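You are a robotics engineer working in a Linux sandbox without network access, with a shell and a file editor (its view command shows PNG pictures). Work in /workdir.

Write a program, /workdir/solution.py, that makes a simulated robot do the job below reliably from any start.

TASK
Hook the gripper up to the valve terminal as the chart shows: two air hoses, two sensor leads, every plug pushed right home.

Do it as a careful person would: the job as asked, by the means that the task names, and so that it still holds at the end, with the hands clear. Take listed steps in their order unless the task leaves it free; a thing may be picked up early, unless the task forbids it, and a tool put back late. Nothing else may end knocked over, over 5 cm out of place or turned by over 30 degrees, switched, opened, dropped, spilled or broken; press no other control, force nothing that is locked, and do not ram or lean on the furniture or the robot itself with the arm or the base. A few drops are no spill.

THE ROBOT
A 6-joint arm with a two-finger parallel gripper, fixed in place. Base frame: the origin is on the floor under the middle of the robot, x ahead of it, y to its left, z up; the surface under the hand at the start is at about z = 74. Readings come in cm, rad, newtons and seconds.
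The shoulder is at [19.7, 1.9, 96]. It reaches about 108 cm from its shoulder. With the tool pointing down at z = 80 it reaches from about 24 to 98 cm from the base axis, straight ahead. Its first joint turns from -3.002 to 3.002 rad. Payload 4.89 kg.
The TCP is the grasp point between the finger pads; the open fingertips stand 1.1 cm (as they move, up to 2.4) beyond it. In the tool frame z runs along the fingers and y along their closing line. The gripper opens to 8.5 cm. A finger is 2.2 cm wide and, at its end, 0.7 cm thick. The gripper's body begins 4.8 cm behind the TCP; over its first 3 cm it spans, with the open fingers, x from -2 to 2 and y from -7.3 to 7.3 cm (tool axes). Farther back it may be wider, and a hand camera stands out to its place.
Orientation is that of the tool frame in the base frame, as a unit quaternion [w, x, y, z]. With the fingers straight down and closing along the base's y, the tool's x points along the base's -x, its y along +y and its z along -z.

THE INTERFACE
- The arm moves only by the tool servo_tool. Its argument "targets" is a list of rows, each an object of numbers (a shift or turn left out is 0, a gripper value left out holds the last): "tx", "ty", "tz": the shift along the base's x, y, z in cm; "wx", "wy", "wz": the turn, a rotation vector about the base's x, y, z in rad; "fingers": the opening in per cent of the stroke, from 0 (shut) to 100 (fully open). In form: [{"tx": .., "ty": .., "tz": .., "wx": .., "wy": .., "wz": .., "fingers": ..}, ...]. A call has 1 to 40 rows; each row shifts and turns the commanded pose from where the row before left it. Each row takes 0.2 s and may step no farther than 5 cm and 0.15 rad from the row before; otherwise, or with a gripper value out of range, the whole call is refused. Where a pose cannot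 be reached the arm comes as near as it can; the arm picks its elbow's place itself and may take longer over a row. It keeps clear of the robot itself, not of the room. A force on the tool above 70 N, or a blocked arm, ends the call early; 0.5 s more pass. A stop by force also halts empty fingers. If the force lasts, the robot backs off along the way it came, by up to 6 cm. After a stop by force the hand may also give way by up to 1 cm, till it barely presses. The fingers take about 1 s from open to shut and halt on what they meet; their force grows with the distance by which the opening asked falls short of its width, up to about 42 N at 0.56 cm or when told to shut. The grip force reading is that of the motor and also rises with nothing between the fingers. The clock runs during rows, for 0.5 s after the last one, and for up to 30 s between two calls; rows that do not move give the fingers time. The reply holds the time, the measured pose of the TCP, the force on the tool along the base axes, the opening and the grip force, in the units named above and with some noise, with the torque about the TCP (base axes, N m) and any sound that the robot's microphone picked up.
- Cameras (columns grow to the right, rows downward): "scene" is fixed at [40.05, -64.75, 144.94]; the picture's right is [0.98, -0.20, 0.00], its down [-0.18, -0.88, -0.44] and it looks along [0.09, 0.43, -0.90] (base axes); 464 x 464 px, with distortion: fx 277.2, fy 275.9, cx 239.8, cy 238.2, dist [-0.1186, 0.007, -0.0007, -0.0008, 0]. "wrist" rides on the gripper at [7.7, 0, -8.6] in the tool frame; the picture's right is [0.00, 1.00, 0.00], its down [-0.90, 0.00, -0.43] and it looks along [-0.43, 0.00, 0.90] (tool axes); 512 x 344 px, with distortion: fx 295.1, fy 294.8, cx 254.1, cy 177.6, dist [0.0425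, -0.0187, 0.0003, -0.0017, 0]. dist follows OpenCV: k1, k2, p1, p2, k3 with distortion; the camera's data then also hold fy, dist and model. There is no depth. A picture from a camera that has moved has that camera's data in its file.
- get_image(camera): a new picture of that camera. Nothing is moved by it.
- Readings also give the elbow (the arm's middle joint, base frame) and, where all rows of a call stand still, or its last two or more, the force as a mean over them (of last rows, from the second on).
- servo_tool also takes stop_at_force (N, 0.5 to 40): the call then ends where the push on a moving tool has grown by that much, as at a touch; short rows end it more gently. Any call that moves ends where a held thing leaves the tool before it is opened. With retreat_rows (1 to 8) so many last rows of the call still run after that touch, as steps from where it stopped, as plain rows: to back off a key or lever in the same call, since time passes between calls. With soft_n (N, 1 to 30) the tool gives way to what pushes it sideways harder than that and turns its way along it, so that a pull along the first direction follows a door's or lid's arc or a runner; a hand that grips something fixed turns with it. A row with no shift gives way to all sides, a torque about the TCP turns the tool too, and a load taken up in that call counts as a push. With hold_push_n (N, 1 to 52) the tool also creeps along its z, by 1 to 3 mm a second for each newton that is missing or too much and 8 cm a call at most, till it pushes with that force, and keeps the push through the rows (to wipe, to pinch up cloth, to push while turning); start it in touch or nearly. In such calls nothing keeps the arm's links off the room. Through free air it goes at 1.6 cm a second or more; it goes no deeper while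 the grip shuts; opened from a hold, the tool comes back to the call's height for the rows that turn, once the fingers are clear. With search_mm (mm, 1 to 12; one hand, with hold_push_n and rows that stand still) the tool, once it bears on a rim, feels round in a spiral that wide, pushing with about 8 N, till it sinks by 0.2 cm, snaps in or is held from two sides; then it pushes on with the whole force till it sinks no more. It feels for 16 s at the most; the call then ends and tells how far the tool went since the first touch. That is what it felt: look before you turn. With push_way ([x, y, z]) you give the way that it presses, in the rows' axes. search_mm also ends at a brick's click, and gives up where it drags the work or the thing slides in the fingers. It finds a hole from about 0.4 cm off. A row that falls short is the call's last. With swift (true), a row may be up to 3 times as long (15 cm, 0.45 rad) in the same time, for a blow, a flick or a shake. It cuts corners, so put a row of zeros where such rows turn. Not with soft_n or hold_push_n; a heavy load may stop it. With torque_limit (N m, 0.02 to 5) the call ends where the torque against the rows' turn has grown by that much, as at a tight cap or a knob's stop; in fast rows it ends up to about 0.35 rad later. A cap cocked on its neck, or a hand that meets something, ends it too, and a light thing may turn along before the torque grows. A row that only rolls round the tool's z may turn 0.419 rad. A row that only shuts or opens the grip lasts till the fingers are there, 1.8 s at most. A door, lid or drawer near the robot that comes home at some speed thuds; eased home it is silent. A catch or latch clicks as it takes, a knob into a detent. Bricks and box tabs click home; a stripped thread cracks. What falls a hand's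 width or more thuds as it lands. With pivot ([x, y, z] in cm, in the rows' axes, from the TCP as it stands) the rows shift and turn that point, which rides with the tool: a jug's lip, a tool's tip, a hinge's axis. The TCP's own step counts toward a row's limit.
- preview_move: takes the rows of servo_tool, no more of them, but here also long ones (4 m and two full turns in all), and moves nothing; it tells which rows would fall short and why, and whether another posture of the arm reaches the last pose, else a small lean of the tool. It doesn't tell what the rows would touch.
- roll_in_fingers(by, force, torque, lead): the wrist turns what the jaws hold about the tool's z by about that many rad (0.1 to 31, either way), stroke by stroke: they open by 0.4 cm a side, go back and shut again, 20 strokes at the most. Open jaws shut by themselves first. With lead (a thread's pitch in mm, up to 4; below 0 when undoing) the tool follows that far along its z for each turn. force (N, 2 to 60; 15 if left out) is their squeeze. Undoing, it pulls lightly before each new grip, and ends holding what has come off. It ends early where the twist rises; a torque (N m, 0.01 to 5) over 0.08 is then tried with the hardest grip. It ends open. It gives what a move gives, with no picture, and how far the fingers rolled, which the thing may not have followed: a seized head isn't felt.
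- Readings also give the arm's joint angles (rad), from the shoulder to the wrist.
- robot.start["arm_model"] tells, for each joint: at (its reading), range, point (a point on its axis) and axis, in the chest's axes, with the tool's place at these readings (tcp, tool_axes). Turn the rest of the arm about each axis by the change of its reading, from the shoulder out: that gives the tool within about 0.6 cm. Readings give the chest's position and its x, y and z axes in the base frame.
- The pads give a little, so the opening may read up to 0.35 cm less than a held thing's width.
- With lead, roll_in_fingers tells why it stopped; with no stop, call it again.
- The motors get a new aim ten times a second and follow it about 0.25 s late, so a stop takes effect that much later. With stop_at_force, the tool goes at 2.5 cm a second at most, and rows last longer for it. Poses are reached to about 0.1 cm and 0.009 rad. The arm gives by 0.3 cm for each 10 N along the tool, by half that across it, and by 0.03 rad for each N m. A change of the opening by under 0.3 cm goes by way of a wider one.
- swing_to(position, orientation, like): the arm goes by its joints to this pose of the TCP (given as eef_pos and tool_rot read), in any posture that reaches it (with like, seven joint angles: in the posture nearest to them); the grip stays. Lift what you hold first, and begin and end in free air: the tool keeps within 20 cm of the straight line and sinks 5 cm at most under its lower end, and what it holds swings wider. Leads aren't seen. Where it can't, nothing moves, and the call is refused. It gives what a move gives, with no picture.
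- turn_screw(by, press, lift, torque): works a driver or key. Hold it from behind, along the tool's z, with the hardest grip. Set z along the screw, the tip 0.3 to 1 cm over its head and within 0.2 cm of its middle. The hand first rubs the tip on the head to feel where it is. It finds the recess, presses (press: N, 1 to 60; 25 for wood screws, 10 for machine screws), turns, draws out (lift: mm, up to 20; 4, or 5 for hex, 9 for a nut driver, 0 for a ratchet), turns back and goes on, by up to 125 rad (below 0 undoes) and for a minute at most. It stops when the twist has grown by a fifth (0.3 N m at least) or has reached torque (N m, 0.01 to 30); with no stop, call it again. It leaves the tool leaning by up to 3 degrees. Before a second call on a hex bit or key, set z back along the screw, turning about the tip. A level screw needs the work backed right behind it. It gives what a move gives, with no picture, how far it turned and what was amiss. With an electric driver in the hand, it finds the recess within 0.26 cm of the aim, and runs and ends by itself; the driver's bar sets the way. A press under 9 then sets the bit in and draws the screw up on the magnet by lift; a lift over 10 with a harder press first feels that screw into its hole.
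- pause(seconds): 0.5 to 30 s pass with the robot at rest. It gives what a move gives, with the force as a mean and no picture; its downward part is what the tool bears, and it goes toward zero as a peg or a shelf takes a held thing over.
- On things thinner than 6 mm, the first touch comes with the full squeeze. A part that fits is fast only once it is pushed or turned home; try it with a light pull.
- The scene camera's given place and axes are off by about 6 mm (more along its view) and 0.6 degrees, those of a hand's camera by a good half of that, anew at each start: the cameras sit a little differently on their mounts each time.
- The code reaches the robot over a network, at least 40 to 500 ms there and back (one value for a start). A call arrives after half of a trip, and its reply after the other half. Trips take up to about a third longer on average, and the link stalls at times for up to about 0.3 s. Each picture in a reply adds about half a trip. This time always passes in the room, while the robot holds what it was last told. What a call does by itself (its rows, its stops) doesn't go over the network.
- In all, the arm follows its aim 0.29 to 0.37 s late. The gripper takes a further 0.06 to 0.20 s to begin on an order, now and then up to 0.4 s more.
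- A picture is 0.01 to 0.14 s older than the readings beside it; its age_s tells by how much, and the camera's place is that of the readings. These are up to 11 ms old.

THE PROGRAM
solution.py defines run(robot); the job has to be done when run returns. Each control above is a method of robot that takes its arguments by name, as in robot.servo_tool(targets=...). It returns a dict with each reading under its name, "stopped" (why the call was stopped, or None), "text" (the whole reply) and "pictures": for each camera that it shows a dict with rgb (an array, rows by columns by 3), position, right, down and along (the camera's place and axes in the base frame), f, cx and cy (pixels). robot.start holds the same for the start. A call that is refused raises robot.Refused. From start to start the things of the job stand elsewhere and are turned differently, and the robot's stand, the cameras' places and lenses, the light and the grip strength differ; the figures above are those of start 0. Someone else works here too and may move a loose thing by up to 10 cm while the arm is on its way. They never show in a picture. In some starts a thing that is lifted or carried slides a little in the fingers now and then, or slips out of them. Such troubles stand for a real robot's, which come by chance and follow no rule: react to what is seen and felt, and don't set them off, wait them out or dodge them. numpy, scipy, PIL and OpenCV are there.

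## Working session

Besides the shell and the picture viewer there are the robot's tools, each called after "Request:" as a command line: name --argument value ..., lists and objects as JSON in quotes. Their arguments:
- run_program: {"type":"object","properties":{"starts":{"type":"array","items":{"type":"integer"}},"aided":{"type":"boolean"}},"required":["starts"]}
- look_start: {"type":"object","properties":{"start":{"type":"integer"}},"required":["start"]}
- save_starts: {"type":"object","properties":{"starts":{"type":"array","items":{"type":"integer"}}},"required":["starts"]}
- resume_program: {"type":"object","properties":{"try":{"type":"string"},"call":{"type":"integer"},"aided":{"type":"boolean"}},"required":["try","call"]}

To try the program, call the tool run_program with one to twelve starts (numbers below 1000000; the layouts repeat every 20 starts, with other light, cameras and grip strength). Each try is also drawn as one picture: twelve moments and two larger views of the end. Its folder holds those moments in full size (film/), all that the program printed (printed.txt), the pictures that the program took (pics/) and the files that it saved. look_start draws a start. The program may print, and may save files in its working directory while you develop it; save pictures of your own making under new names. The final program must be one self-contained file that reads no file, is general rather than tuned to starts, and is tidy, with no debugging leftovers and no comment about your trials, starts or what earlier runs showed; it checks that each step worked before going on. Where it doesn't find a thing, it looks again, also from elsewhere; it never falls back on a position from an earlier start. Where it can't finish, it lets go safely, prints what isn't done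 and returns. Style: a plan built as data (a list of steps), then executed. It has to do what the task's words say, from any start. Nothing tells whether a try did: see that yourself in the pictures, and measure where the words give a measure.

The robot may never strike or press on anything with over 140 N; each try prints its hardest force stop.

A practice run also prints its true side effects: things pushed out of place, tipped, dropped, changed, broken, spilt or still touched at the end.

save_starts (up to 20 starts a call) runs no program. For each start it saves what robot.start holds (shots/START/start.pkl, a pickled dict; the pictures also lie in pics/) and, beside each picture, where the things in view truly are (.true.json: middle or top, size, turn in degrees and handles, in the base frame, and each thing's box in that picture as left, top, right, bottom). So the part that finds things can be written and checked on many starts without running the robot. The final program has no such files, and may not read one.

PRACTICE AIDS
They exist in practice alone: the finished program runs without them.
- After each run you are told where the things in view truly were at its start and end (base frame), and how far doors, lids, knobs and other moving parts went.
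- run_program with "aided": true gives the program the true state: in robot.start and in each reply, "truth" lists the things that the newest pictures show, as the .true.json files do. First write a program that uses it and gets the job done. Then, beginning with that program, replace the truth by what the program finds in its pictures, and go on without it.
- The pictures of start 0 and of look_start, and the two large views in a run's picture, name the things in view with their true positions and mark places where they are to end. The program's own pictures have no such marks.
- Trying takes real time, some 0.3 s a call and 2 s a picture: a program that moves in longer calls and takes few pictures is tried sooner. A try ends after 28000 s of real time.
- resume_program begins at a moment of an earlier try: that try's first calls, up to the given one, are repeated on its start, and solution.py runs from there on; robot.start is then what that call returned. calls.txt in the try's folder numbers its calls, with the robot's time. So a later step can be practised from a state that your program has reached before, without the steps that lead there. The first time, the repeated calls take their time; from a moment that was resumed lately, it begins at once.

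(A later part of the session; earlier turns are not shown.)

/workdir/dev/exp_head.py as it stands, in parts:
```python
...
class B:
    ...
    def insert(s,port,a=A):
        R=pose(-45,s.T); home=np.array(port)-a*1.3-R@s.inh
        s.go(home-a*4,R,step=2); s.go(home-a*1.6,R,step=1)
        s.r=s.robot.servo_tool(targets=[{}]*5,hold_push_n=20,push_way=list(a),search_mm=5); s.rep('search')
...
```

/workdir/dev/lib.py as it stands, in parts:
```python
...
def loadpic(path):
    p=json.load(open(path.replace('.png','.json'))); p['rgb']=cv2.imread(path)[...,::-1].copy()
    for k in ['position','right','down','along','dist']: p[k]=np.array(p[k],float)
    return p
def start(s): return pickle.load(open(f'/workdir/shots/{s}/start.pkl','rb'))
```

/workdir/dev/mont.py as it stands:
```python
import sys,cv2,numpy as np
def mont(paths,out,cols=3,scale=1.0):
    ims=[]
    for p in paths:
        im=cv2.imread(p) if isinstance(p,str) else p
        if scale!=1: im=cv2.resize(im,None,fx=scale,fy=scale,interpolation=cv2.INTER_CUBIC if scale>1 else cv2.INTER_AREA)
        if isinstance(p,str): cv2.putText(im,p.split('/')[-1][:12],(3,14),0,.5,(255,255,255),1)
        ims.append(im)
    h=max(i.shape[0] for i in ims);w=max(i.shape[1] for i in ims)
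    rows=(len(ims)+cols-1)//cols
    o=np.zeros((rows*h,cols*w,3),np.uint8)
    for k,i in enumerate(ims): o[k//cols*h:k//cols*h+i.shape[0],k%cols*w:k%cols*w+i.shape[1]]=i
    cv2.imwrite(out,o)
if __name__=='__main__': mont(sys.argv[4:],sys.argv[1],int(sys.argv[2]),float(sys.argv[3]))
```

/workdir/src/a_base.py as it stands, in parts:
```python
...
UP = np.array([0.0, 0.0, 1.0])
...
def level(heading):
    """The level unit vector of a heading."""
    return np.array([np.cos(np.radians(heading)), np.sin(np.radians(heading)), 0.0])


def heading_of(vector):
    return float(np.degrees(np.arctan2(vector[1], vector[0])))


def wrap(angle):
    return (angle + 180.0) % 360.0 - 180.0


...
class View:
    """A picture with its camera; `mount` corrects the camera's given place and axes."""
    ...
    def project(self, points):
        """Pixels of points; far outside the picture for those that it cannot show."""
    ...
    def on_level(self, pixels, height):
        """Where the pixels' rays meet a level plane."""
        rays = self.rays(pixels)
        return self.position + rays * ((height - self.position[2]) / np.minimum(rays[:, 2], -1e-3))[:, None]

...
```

```bash
cd /workdir && cut -c1-110 runs/009_start2/printed.txt | tail -12; head -c 1500 runs/009_start2/printed.txt
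```

```text
12.1 0 [-4.33 12.06  6.42] finger would be -1.1 [-0.6  0.1 -0.2] [-0.02 -0.01  0.01] lever 1.3 stopped in row 
12.1 5 [-3.58 12.1   6.32] finger would be -1.3 [0.4 0.4 0.5] [0.   0.   0.01] lever 0.0 stopped in row 11: th
12.1 10 [-1.77 12.04  6.29] finger would be -1.5 [-0.5 -0.5 -0.2] [0.01 0.01 0.  ] lever -1.4 stopped in row 3
12.1 15 [-1.7  12.14  6.41] finger would be -1.68 [-0.6  0.2 -0.4] [ 0.03  0.01 -0.02] lever -2.2 stopped in r
10.3 5 [-3.51 10.31  6.28] finger would be -1.3 [-1.5  0.8 -0.1] [-0.04 -0.07 -0.03] lever 4.8 stopped in row 
8.5 5 [-3.59  8.53  6.36] finger would be -1.3 [-0.5  1.1  0.5] [-0.02 -0.06  0.05] lever 12.9 stopped in row 
8.5 10 [-1.84  8.45  6.32] finger would be -1.5 [-1.1 -0.4  1.1] [-0.01 -0.05  0.01] lever 4.4 stopped in row 
4.9 5 [-1.32  4.95  6.41] finger would be -1.3 [-0.4 -0.  -0.6] [ 0.02 -0.01 -0.01] lever 1.7 stopped in row 3
4.9 0 [-1.21  4.92  6.36] finger would be -1.1 [ 0.2 -0.2 -0.1] [-0.02  0.01 -0.01] lever 3.3 stopped in row 3
-8.5 5 [-1.31 -8.6   6.3 ] finger would be -1.3 [-1.  -0.6 -0.5] [0.03 0.01 0.04] lever -1.4 stopped in row 35
-8.5 0 [-1.1  -8.42  6.41] finger would be -1.1 [0.2 0.4 0.1] [ 0.04 -0.01 -0.02] lever -3.3 stopped in row 38
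15.7 5 [-1.31 15.66  6.33] finger would be -1.3 [-0.4 -0.3  0. ] [ 0.01 -0.01 -0.02] lever 1.7 stopped in row 
{'at': [-0.67649, -0.01152, 0.0, 1.6174, 1.60588, 1.5708, -0.67649], 'range': [[-2.96706, 2.96706], [-1.65806, 1.95477], [0.0, 0.0], [0.03491, 2.86234], [-1.15192, 4.76475], [-2.96706, 2.96706], [-3.05433, 3.05433]], 'point': [[6.0, 0.0, 0.0], [14.64, 10.76, 0.0], [14.64, 10.76, 0.0], [6.06, 0.85, 42.5], [36.61, -23.67, 41.12], [44.56, -13.77, 41.12], [52.36, -20.03, 31.12]], 'axis': [[0.0, 0.0, 1.0], [0.626, 0.7798, 0.0], [0.0, 0.0, 0.0], [0.626, 0.7798, 0.0], [-0.626, -0.7798, 0.0], [-0.7798, 0.626, 0.0], [0.0, 0.0001, -1.0]], 'slides': [False, False, False, False, False, False, False], 'tcp': [52.36, -20.03, 16.92], 'tool_axes': [[-1.0, 0.0, 0.0], [0.0, 1.0, 0.0001], [0.0, 0.0001, -1.0]]}
12.1 0 [-4.33 12.06  6.42] finger would be -1.1 [-0.6  0.1 -0.2] [-0.02 -0.01  0.01] lever 1.3 stopped in row 4: the force on the tool changed by as much as was asked; the commanded pose now lies on the row's line, as far along as the tool got
12.1 5 [-3.58 12.1   6.32] finger would be -1.3 [0.4 0.4 0.5] [0.   0.   0.01] lever 0.0 stopped in row 11: the force on the tool changed by as much as was asked; the commanded pose now lies on the row's line, as far along as the tool got
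12.1 10 [-1.77 12.04  6.29] finger would be -1.5 [-0.5 -0.5 -0.2] [0.01 0.01 0.  ] lever -1.4 stopped in row 30: the force on the tool changed by as much as was asked; the commanded pose now lies on the row's line, as far along as the tool got
12.1 15 [-1.7  12.14  6.41] finger would be -1.68 [-0.6  0.2 -0.4] [ 0.0
```

```bash
cd /workdir && cat dev/t2.py; ls runs/007_start3 runs/007_start3/pics; cat runs/007_start3/printed.txt | cut -c1-300; cat dev/survey_run.py
```

```text
import sys,time,glob,re; sys.path.insert(0,'/workdir/src'); sys.path.insert(0,'/workdir/dev')
from a_base import *
from lib import loadpic
from mont import mont
import json
A,L=level(-45),level(45)
outs=[]
for s in range(10):
    D=f'/workdir/runs/007_start{s}/'
    line=[l for l in open(D+'printed.txt') if l.startswith('CAL')][0]
    m=np.array([float(x) for x in line[line.index('[')+1:line.index(']')].split()])
    nums=[float(x) for x in re.findall(r'float64\(([-\d.]+)\)',line)]
    a0=nums[0]; l0=(nums[1]+nums[4])/2
    ps=sorted(glob.glob(D+'pics/*wrist.png'))[-3:]
    U,V=np.meshgrid(np.arange(55,-55,-1/6),np.arange(22,-42,-1/6))
    G=(a0+V)[...,None]*A+(l0+U)[...,None]*L+UP*74.5
    im=np.zeros(U.shape+(3,),np.uint8)
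    for p,sel in zip(ps,[U<-12,abs(U)<=12,U>12]):
        v=View(loadpic(p),m); o=v.sample(v.rgb,G)[...,::-1]; im[sel]=o[sel]
    cv2.putText(im,str(s),(5,20),0,.7,(255,255,255),2)
    outs.append(im)
    seen={}
    for c in ['scene','wrist']:
        for t in json.load(open(f'/workdir/shots/{s}/pics/000_{c}.true.json'))['things']:
            if 'plug' in t['name']: seen[(t['name'],tuple(t['centre']))]=t
    print(s,' | '.join(f"{k[0][0]} {np.array(k[1])@A-a0:.0f},{np.array(k[1])@L-l0:.0f},{t['yaw']+135:.0f}" for k,t in seen.items()))
mont(outs[:9],'/workdir/v/a.png',3)
runs/007_start3:
calls.txt
film
film.png
pics
printed.txt
solution.py

runs/007_start3/pics:
000_scene.json
000_scene.png
000_wrist.json
000_wrist.png
002_wrist.json
002_wrist.png
005_wrist.json
005_wrist.png
007_wrist.json
007_wrist.png
009_wrist.json
009_wrist.png
012_wrist.json
012_wrist.png
014_wrist.json
014_wrist.png
017_wrist.json
017_wrist.png
019_wrist.json
019_wrist.png
022_wrist.json
022_wrist.png
az -33.823011304182515 {'gripper': 0.8431335091590881, 'terminal': 0.8255005478858948} [('gripper', array([ 60.32, -30.71,  78.5 ]), -45.823011304182515), ('terminal', array([ 45.58, -45.16,  78.5 ]), -45.823011304182515)]
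None [ 44.23 -29.08  93.2 ]
None [ 58.62 -24.65  86.91]
None [ 58.1  -29.19  89.62]
None [ 44.09 -43.05  89.68]
None [ 39.47 -43.63  86.75]
CAL [-0.2778 -0.1154  0.173   0.0052  0.0024  0.0032] 40 0.144 [('gripper', np.float64(64.44), np.float64(20.33), np.float64(78.56), -44.98), ('terminal', np.float64(64.46), np.float64(-0.27), np.float64(78.56), -44.95)]
import time,pickle
def run(robot):
    arm=Arm(robot)
    tr=[np.array(t['centre']) for t in robot.start['truth'] if 'plug' in t['name'] and t['name'].split()[0] in('red','blue','green','yellow')]
    az=heading_of(np.mean(tr,0))
    arm.move(level(az)*45+UP*108,az,25,8.5)
    v=arm.look(); b,s=find_blocks(v,az); print('az',az,s,[(k,x.middle.round(2),x.heading) for k,x in b.items()])
    pics=[v.picture]
    g,t=b['gripper'],b['terminal']
    mid=(g.middle+t.middle)/2; h=heading_of(g.middle-t.middle)-90
    for p,hh,lean,d in [(mid,h,25,30),(g.middle,h-30,30,21),(g.middle+UP*0,h+10,5,22),(t.middle,h-10,5,22),(t.middle,h+30,30,21)]:
        print(arm.move(aimed_at(p,hh,lean,d),hh,lean),arm.position); pics.append(arm.look().picture)
    b,m,n,e=calibrate(pics,b,np.zeros(6)); arm.mount=m
    A,L=level(-45),level(45)
    print('CAL',m.round(4),n,round(e,3),[(k,round(x.middle@A,2),round(x.middle@L,2),round(x.middle[2],2),round(x.heading,2)) for k,x in b.items()])
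    for side in (-24,0,24):
        p=mid-level(h)*15+level(h+90)*side; p[2]=104
        arm.move(p,h,-12); arm.look()
```

```bash
cd /workdir && python dev/t2.py >/dev/null
```

```text
(no output)
```

View /workdir/v/a.png

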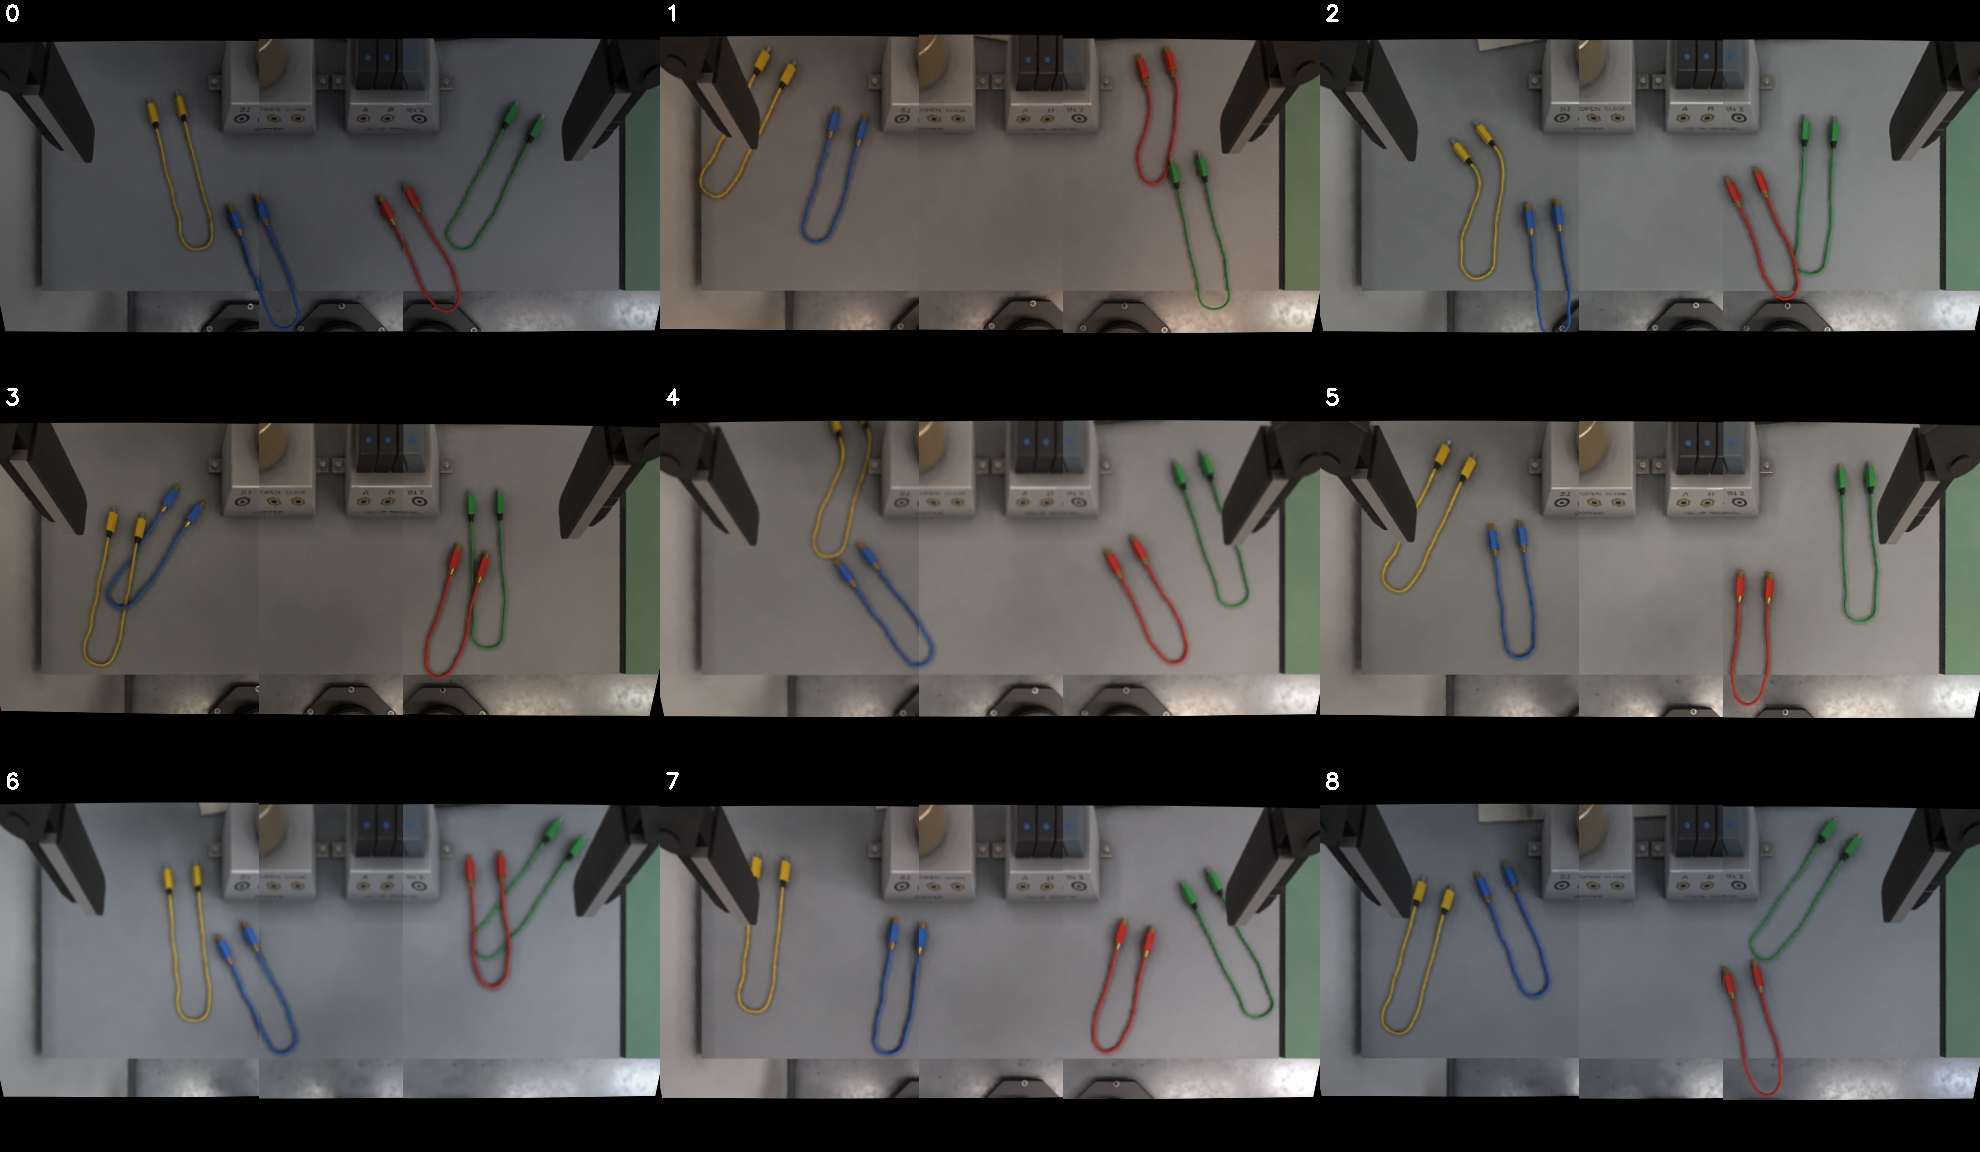

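```bash
cd /workdir && cat > dev/data.py <<'E'
import sys,glob,json,pickle; sys.path.insert(0,'/workdir/src'); sys.path.insert(0,'/workdir/dev')
import numpy as np
from lib import loadpic
def survey(s):
    D=f'/workdir/runs/007_start{s}/'
    line=[l for l in open(D+'printed.txt') if l.startswith('CAL')][0]
    m=np.array([float(x) for x in line[line.index('[')+1:line.index(']')].split()])
    seen={}
    for c in ['scene','wrist']:
        for t in json.load(open(f'/workdir/shots/{s}/pics/000_{c}.true.json'))['things']:
            if 'plug' in t['name']: seen[(t['name'],tuple(t['centre']))]=t
    return m,[loadpic(p) for p in sorted(glob.glob(D+'pics/*wrist.png'))[1:]],list(seen.values())
E
cat > dev/t6.py <<'E'
from data import *
from a_base import *
def hs(rgb):
    x=cv2.GaussianBlur(rgb.astype(np.float32),(0,0),.6); g=np.median(x[:220].reshape(-1,3),0); x=x/g
    u=x[...,0]-.5*(x[...,1]+x[...,2]); v=.866*(x[...,1]-x[...,2])
    return np.degrees(np.arctan2(v,u)),np.hypot(u,v)/(x.mean(-1)+.15),x.mean(-1),g
for s in range(10):
    m,P,T=survey(s); out={}
    for p in P[-3:]:
        v=View(p,m); H,S,V,g=hs(p['rgb'])
        for t in T:
            c=t['name'].split()[0]; d=level(t['yaw']+90); d*=np.sign(d@level(-45))
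            for tag,k in (('',0),('boot',-2.2),('cab',-3.6)):
                q=np.round(v.project(np.array(t['centre'])+d*k-UP*(.2 if k<-3 else 0))).astype(int)
                if 5<q[0]<505 and 5<q[1]<210: out.setdefault(c[0]+tag,[]).append([H[q[1],q[0]],S[q[1],q[0]],V[q[1],q[0]]])
    print(s,g.round(),' '.join(f"{k}:{np.median(x,0)[0]:.0f}/{np.median(x,0)[1]:.2f}/{np.median(x,0)[2]:.1f}" for k,x in sorted(out.items())))
E
python dev/t6.py
```

```text
0 [72. 73. 77.] b:-142/0.80/0.8 bboot:39/0.71/0.7 bcab:-142/0.71/0.6 r:2/1.24/0.7 rboot:37/0.70/0.8 rcab:1/1.02/0.6
1 [104.  94.  87.] g:123/0.69/0.5 gboot:38/0.07/0.3 gcab:124/0.38/0.6
2 [101. 102. 101.] b:-141/0.78/0.8 bboot:40/0.64/0.9 bcab:-141/0.69/0.7 r:3/1.19/0.6 rboot:38/0.67/0.7 rcab:3/0.85/0.5
3 [88. 83. 77.] r:3/1.19/0.7 rboot:40/0.70/0.8 rcab:3/0.98/0.7
4 [111. 106. 102.] b:-141/0.79/0.7 bboot:38/0.53/0.7 bcab:-139/0.57/0.7 r:3/1.14/0.7 rboot:38/0.58/0.9 rcab:2/0.81/0.7
5 [115. 112. 107.] bcab:-141/0.68/0.7 r:3/1.12/0.6 rboot:39/0.69/0.6 rcab:2/0.93/0.5
6 [122. 126. 132.] b:-142/0.78/0.7 bboot:38/0.53/0.7 bcab:-140/0.53/0.7
7 [120. 117. 120.] bboot:41/0.59/0.8 bcab:-140/0.62/0.7 r:3/1.11/0.7 rboot:39/0.60/0.8 rcab:2/0.88/0.6
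8 [ 98. 102. 109.] r:2/1.13/0.6 rboot:37/0.66/0.8 rcab:2/0.93/0.6
9 [106. 104. 103.] b:-141/0.80/0.8 bboot:39/0.60/0.8 bcab:-141/0.57/0.7 r:2/1.16/0.8 rboot:40/0.57/1.1 rcab:1/0.93/0.7
```

```bash
cd /workdir && cat > dev/t6.py <<'E'
from data import *
from a_base import *
def hs(rgb):
    x=cv2.GaussianBlur(rgb.astype(np.float32),(0,0),.6); g=np.median(x[:220].reshape(-1,3),0); x=x/g
    u=x[...,0]-.5*(x[...,1]+x[...,2]); v=.866*(x[...,1]-x[...,2])
    return np.degrees(np.arctan2(v,u)),np.hypot(u,v)/(x.mean(-1)+.15),x.mean(-1),g
img=np.zeros((4*200,4*360,3),np.uint8); acc=np.zeros((150,360))
for s in range(10):
    m,P,T=survey(s)
    for p in P:
        H,S,V,g=hs(p['rgb']); acc+=np.histogram2d(S.ravel(),H.ravel(),bins=[150,360],range=[[0,1.5],[-180,180]])[0]
o=cv2.resize(np.uint8(np.clip(np.log1p(acc)*35,0,255))[::-1],None,fx=4,fy=4,interpolation=cv2.INTER_NEAREST)
o=cv2.applyColorMap(o,cv2.COLORMAP_INFERNO)
for h in range(-180,180,20): cv2.putText(o,str(h),((h+180)*4-8,12),0,.4,(255,255,255)); cv2.line(o,((h+180)*4,15),((h+180)*4,25),(255,255,255))
for s_ in range(1,15,2): cv2.putText(o,str(s_/10),(0,600-s_*40+4),0,.4,(255,255,255))
cv2.imwrite('v/a.png',o)
E
python dev/t6.py
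```

```text
(no output)
```

View /workdir/v/a.png

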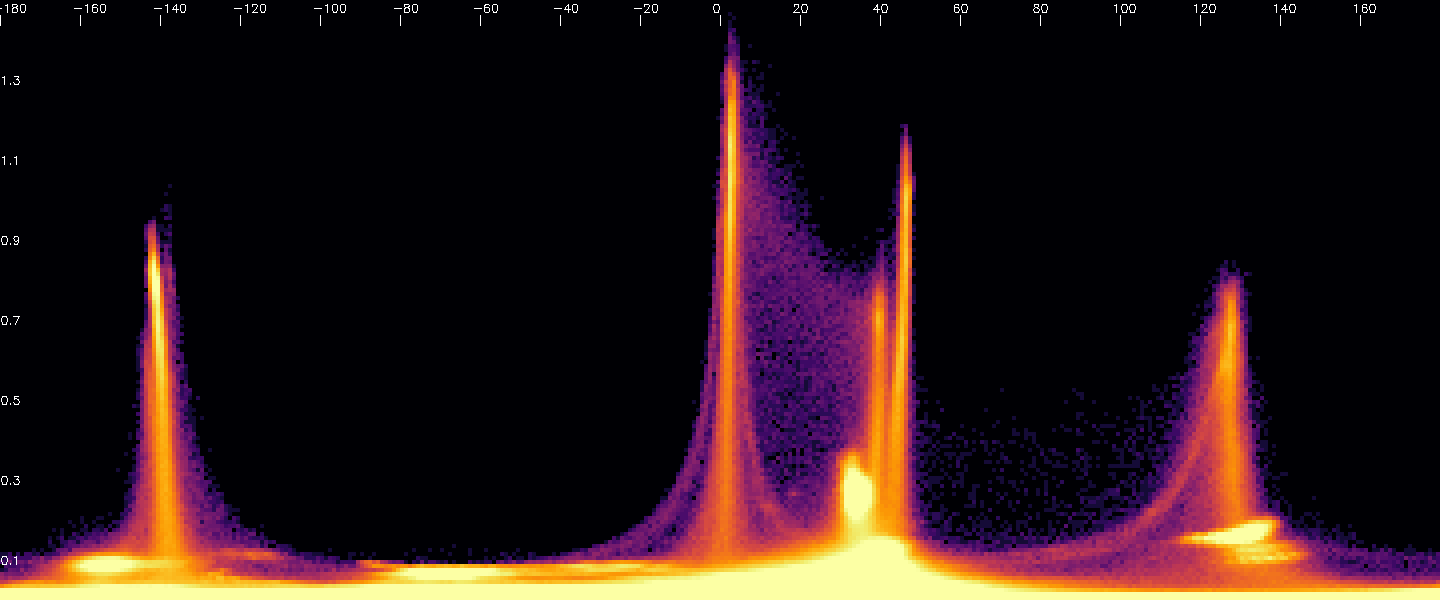

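```bash
cd /workdir && grep -E "search|pull" runs/008_start7/printed.txt | cut -c1-420 | head -9; grep -hE "^   (red|blue|yellow|green)" runs/008_start*/printed.txt | cut -c1-120; sed -n 28,40p runs/008_start7/calls.txt | cut -c1-200
```

```text
   search 6.3 [ 0.27 -0.04  0.15] [-0.8  0.2 -0.4] ['the tool went since the first touch: [0.65, -0.66, 0.11]', 'heard: snap', 'stopped in row 3: it sank and bears again, or is held from two sides; the commanded pose is now the measured one']
   pull [ 0.27 -0.04  0.14] [ 0.  -0.1 -0.1] []
   search 5.4 [0.26 0.04 0.11] [-2.9  0.4  0.4] ['the tool went since the first touch: [0.92, -0.87, 0.19]', 'heard: snap', 'stopped in row 3: it sank and bears again, or is held from two sides; the commanded pose is now the measured one']
   pull [0.25 0.04 0.11] [-0.2 -0.1 -0.2] []
   search 5.7 [0.27 0.01 0.15] [-0.6 -1.3 -1.1] ['the tool went since the first touch: [0.84, -0.87, 0.17]', 'heard: snap', 'stopped in row 3: it sank and bears again, or is held from two sides; the commanded pose is now the measured one']
   pull [0.26 0.   0.15] [-0.1 -0.3  0.1] []
   search 9.5 [-1.05 -0.37  0.18] [-1.3  0.1 -0.2] ['the tool went since the first touch: [0.07, -0.64, 0.26]', 'stopped in row 3: it sank and bears again, or is held from two sides; the commanded pose is now the measured one']
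   pull [-1.06 -0.55  0.21] [-0.9 -3.9  0.1] []
   search 7.4 [ 0.25 -0.    0.14] [-1.9 -0.4 -0.3] ['the tool went since the first touch: [0.51, -0.47, 0.13]', 'heard: snap', 'stopped in row 3: it sank and bears again, or is held from two sides; the commanded pose is now the measured one']
   red CLOSE [-13.   -9.3   0.7] h27 t90 | [-10.8 -13.6   0.7] h27 t90
   red A [-10.2 -12.7   0.7] h-53 t90
   blue B [-14.6  16.    0.7] h20 t90 | [-12.9  11.5   0.7] h20 t90
   blue OPEN [-11.9  16.1   0.7] h65 t90
   yellow IN 1 [ 3.2 29.6  0.6] h14 t90 | [ 4.3 25.   0.6] h14 t90
   yellow S1 [-4.  19.5  0.6] h57 t90
   red CLOSE [ -9.9 -13.8   0.7] h23 t90 | [ -8.3 -18.4   0.7] h21 t90
   red A [ -8.7 -16.2   0.7] h-54 t90
   blue B [-14.4  20.3   0.7] h8 t90 | [-13.8  15.6   0.7] h8 t90
   blue OPEN [-13.6  15.7   0.7] h69 t90
   yellow IN 1 [-3.2 31.6  0.6] h38 t90 | [-0.3 27.8  0.6] h38 t90
   yellow S1 [-7.4 23.1  0.6] h93 t90
   green S2 [  0.3 -25.7   0.6] h-3 t90 | [ -0.  -30.6   0.6] h-3 t90
   green IN 2 [-3.5 11.9  1. ] h30 t73 | [ -3.7 -23.4   0.6] h-60 t90
   red CLOSE [ -5.5 -21.8   0.7] h-15 t90 | [ -6.7 -26.4   0.7] h-15 t90
   red A [-11.6 -14.7   0.7] h-59 t90
   blue B [-5.4 16.2  0.7] h-9 t90 | [-6.1 11.5  0.7] h-9 t90
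   blue OPEN [-8.1 12.4  0.7] h43 t90
   yellow IN 1 [ 5.5 38.9  0.6] h-7 t90 | [ 4.8 34.2  0.6] h-7 t90
   yellow S1 [-4.9 24.2  0.6] h61 t90
   green S2 [  1.  -33.    0.6] h27 t90 | [  3.2 -37.3   0.6] h27 t90
   green IN 2 [-3.6 12.   0.8] h28 t82 | [ -3.8 -24.8   0.6] h-59 t90
28 49.7 s servo_tool
29 51.8 s servo_tool
30 53.7 s servo_tool
31 54.2 s get_image
32 60.0 s servo_tool
33 60.4 s get_image
34 62.4 s servo_tool
35 63.9 s pause
36 65.5 s servo_tool
37 67.7 s servo_tool
38 68.2 s get_image
39 70.9 s servo_tool
40 71.3 s get_image
```

```bash
cd /workdir && cat > dev/t7.py <<'E'
from data import *
from a_base import *
from lib import start
from mont import mont
ims=[]
for s in range(20):
    st=start(s); seen={}
    for c in ['scene','wrist']:
        for t in json.load(open(f'/workdir/shots/{s}/pics/000_{c}.true.json'))['things']: seen[(t['name'],tuple(t['centre']))]=t
    pl=np.array([k[1] for k in seen if 'plug' in k[0]])
    p=st['pictures']['scene']; v=View(p)
    x=p['rgb'].astype(np.float32); x/=np.median(x.reshape(-1,3),0)
    u=x[...,0]-.5*(x[...,1]+x[...,2]); w=.866*(x[...,1]-x[...,2]); H=np.degrees(np.arctan2(w,u)); S=np.hypot(u,w)/(x.mean(-1)+.15)
    o=[]
    for c,h in dict(r=3,b=-141,y=46,g=127).items():
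        px=np.argwhere((S>.45)&(abs(wrap(H-h))<10))[:,::-1]
        if len(px):
            q=v.on_level(px,74.5); q=q[np.linalg.norm(q[:,:2],axis=1)<100]
            o.append((c,len(q),round(heading_of(np.median(q,0))) if len(q) else None))
    e=np.array(st['eef_pos'])
    print(s,'hand az',round(heading_of(e)),'r',round(np.hypot(*e[:2])),'z',round(e[2]),'plugs az',round(heading_of(pl.mean(0))),o)
    ims.append(p['rgb'][...,::-1].copy())
mont(ims,'v/a.png',5,.7)
E
python dev/t7.py
```

```text
0 hand az -61 r 54 z 110 plugs az -41 [('r', 519, -53), ('b', 213, -34), ('y', 131, -22), ('g', 125, -66)]
1 hand az -72 r 54 z 111 plugs az -29 [('r', 358, -52), ('b', 50, -10), ('y', 95, -8), ('g', 90, -57)]
2 hand az -21 r 56 z 113 plugs az -25 [('r', 419, -43), ('b', 60, -9), ('y', 61, -8), ('g', 102, -51)]
3 hand az 5 r 56 z 106 plugs az -34 [('r', 543, -58), ('b', 57, -17), ('y', 100, -11), ('g', 187, -56)]
4 hand az -50 r 64 z 104 plugs az -33 [('r', 55, -48), ('b', 56, -7), ('y', 34, -17), ('g', 4, -56)]
5 hand az -41 r 57 z 112 plugs az -29 [('r', 81, -41), ('b', 21, -14), ('y', 28, -13)]
6 hand az -67 r 47 z 104 plugs az -42 [('r', 396, -54), ('b', 206, -22), ('y', 50, -18), ('g', 76, -60)]
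7 hand az -43 r 55 z 104 plugs az -34 [('r', 299, -53), ('b', 1747, 140), ('y', 98, -9), ('g', 206, -37)]
8 hand az -24 r 59 z 108 plugs az -35 [('r', 669, -53), ('b', 33, -20), ('y', 72, -15), ('g', 95, -59)]
9 hand az 7 r 63 z 113 plugs az -35 [('r', 790, -30), ('b', 3999, 131), ('y', 115, -16), ('g', 388, -36)]
10 hand az -37 r 52 z 114 plugs az -26 [('r', 36, -44), ('b', 41, -11), ('y', 43, -13), ('g', 1, -55)]
11 hand az -83 r 53 z 111 plugs az -41 [('r', 595, -59), ('b', 126, -31), ('y', 91, -19), ('g', 168, -63)]
12 hand az -49 r 51 z 108 plugs az -39 [('r', 390, -57), ('b', 1932, 134), ('y', 112, -19), ('g', 188, -40)]
13 hand az -31 r 63 z 103 plugs az -37 [('r', 644, -62), ('b', 122, -16), ('y', 62, -15), ('g', 187, -65)]
14 hand az -41 r 55 z 109 plugs az -37 [('r', 60, -43), ('b', 56, -14), ('y', 1, -13), ('g', 7, -55)]
15 hand az -26 r 58 z 104 plugs az -38 [('r', 507, -54), ('b', 82, -23), ('y', 70, -12), ('g', 72, -58)]
16 hand az -69 r 58 z 112 plugs az -30 [('r', 555, -41), ('b', 3130, 127), ('y', 105, -10), ('g', 266, -29)]
17 hand az -74 r 57 z 113 plugs az -34 [('r', 375, -49), ('b', 67, -21), ('y', 65, -13), ('g', 117, -55)]
18 hand az -72 r 44 z 109 plugs az -30 [('r', 554, -55), ('b', 53, -6), ('y', 68, -2), ('g', 191, -65)]
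19 hand az 6 r 61 z 107 plugs az -37 [('r', 450, -27), ('b', 2316, 140), ('y', 65, -13), ('g', 220, -48)]
```

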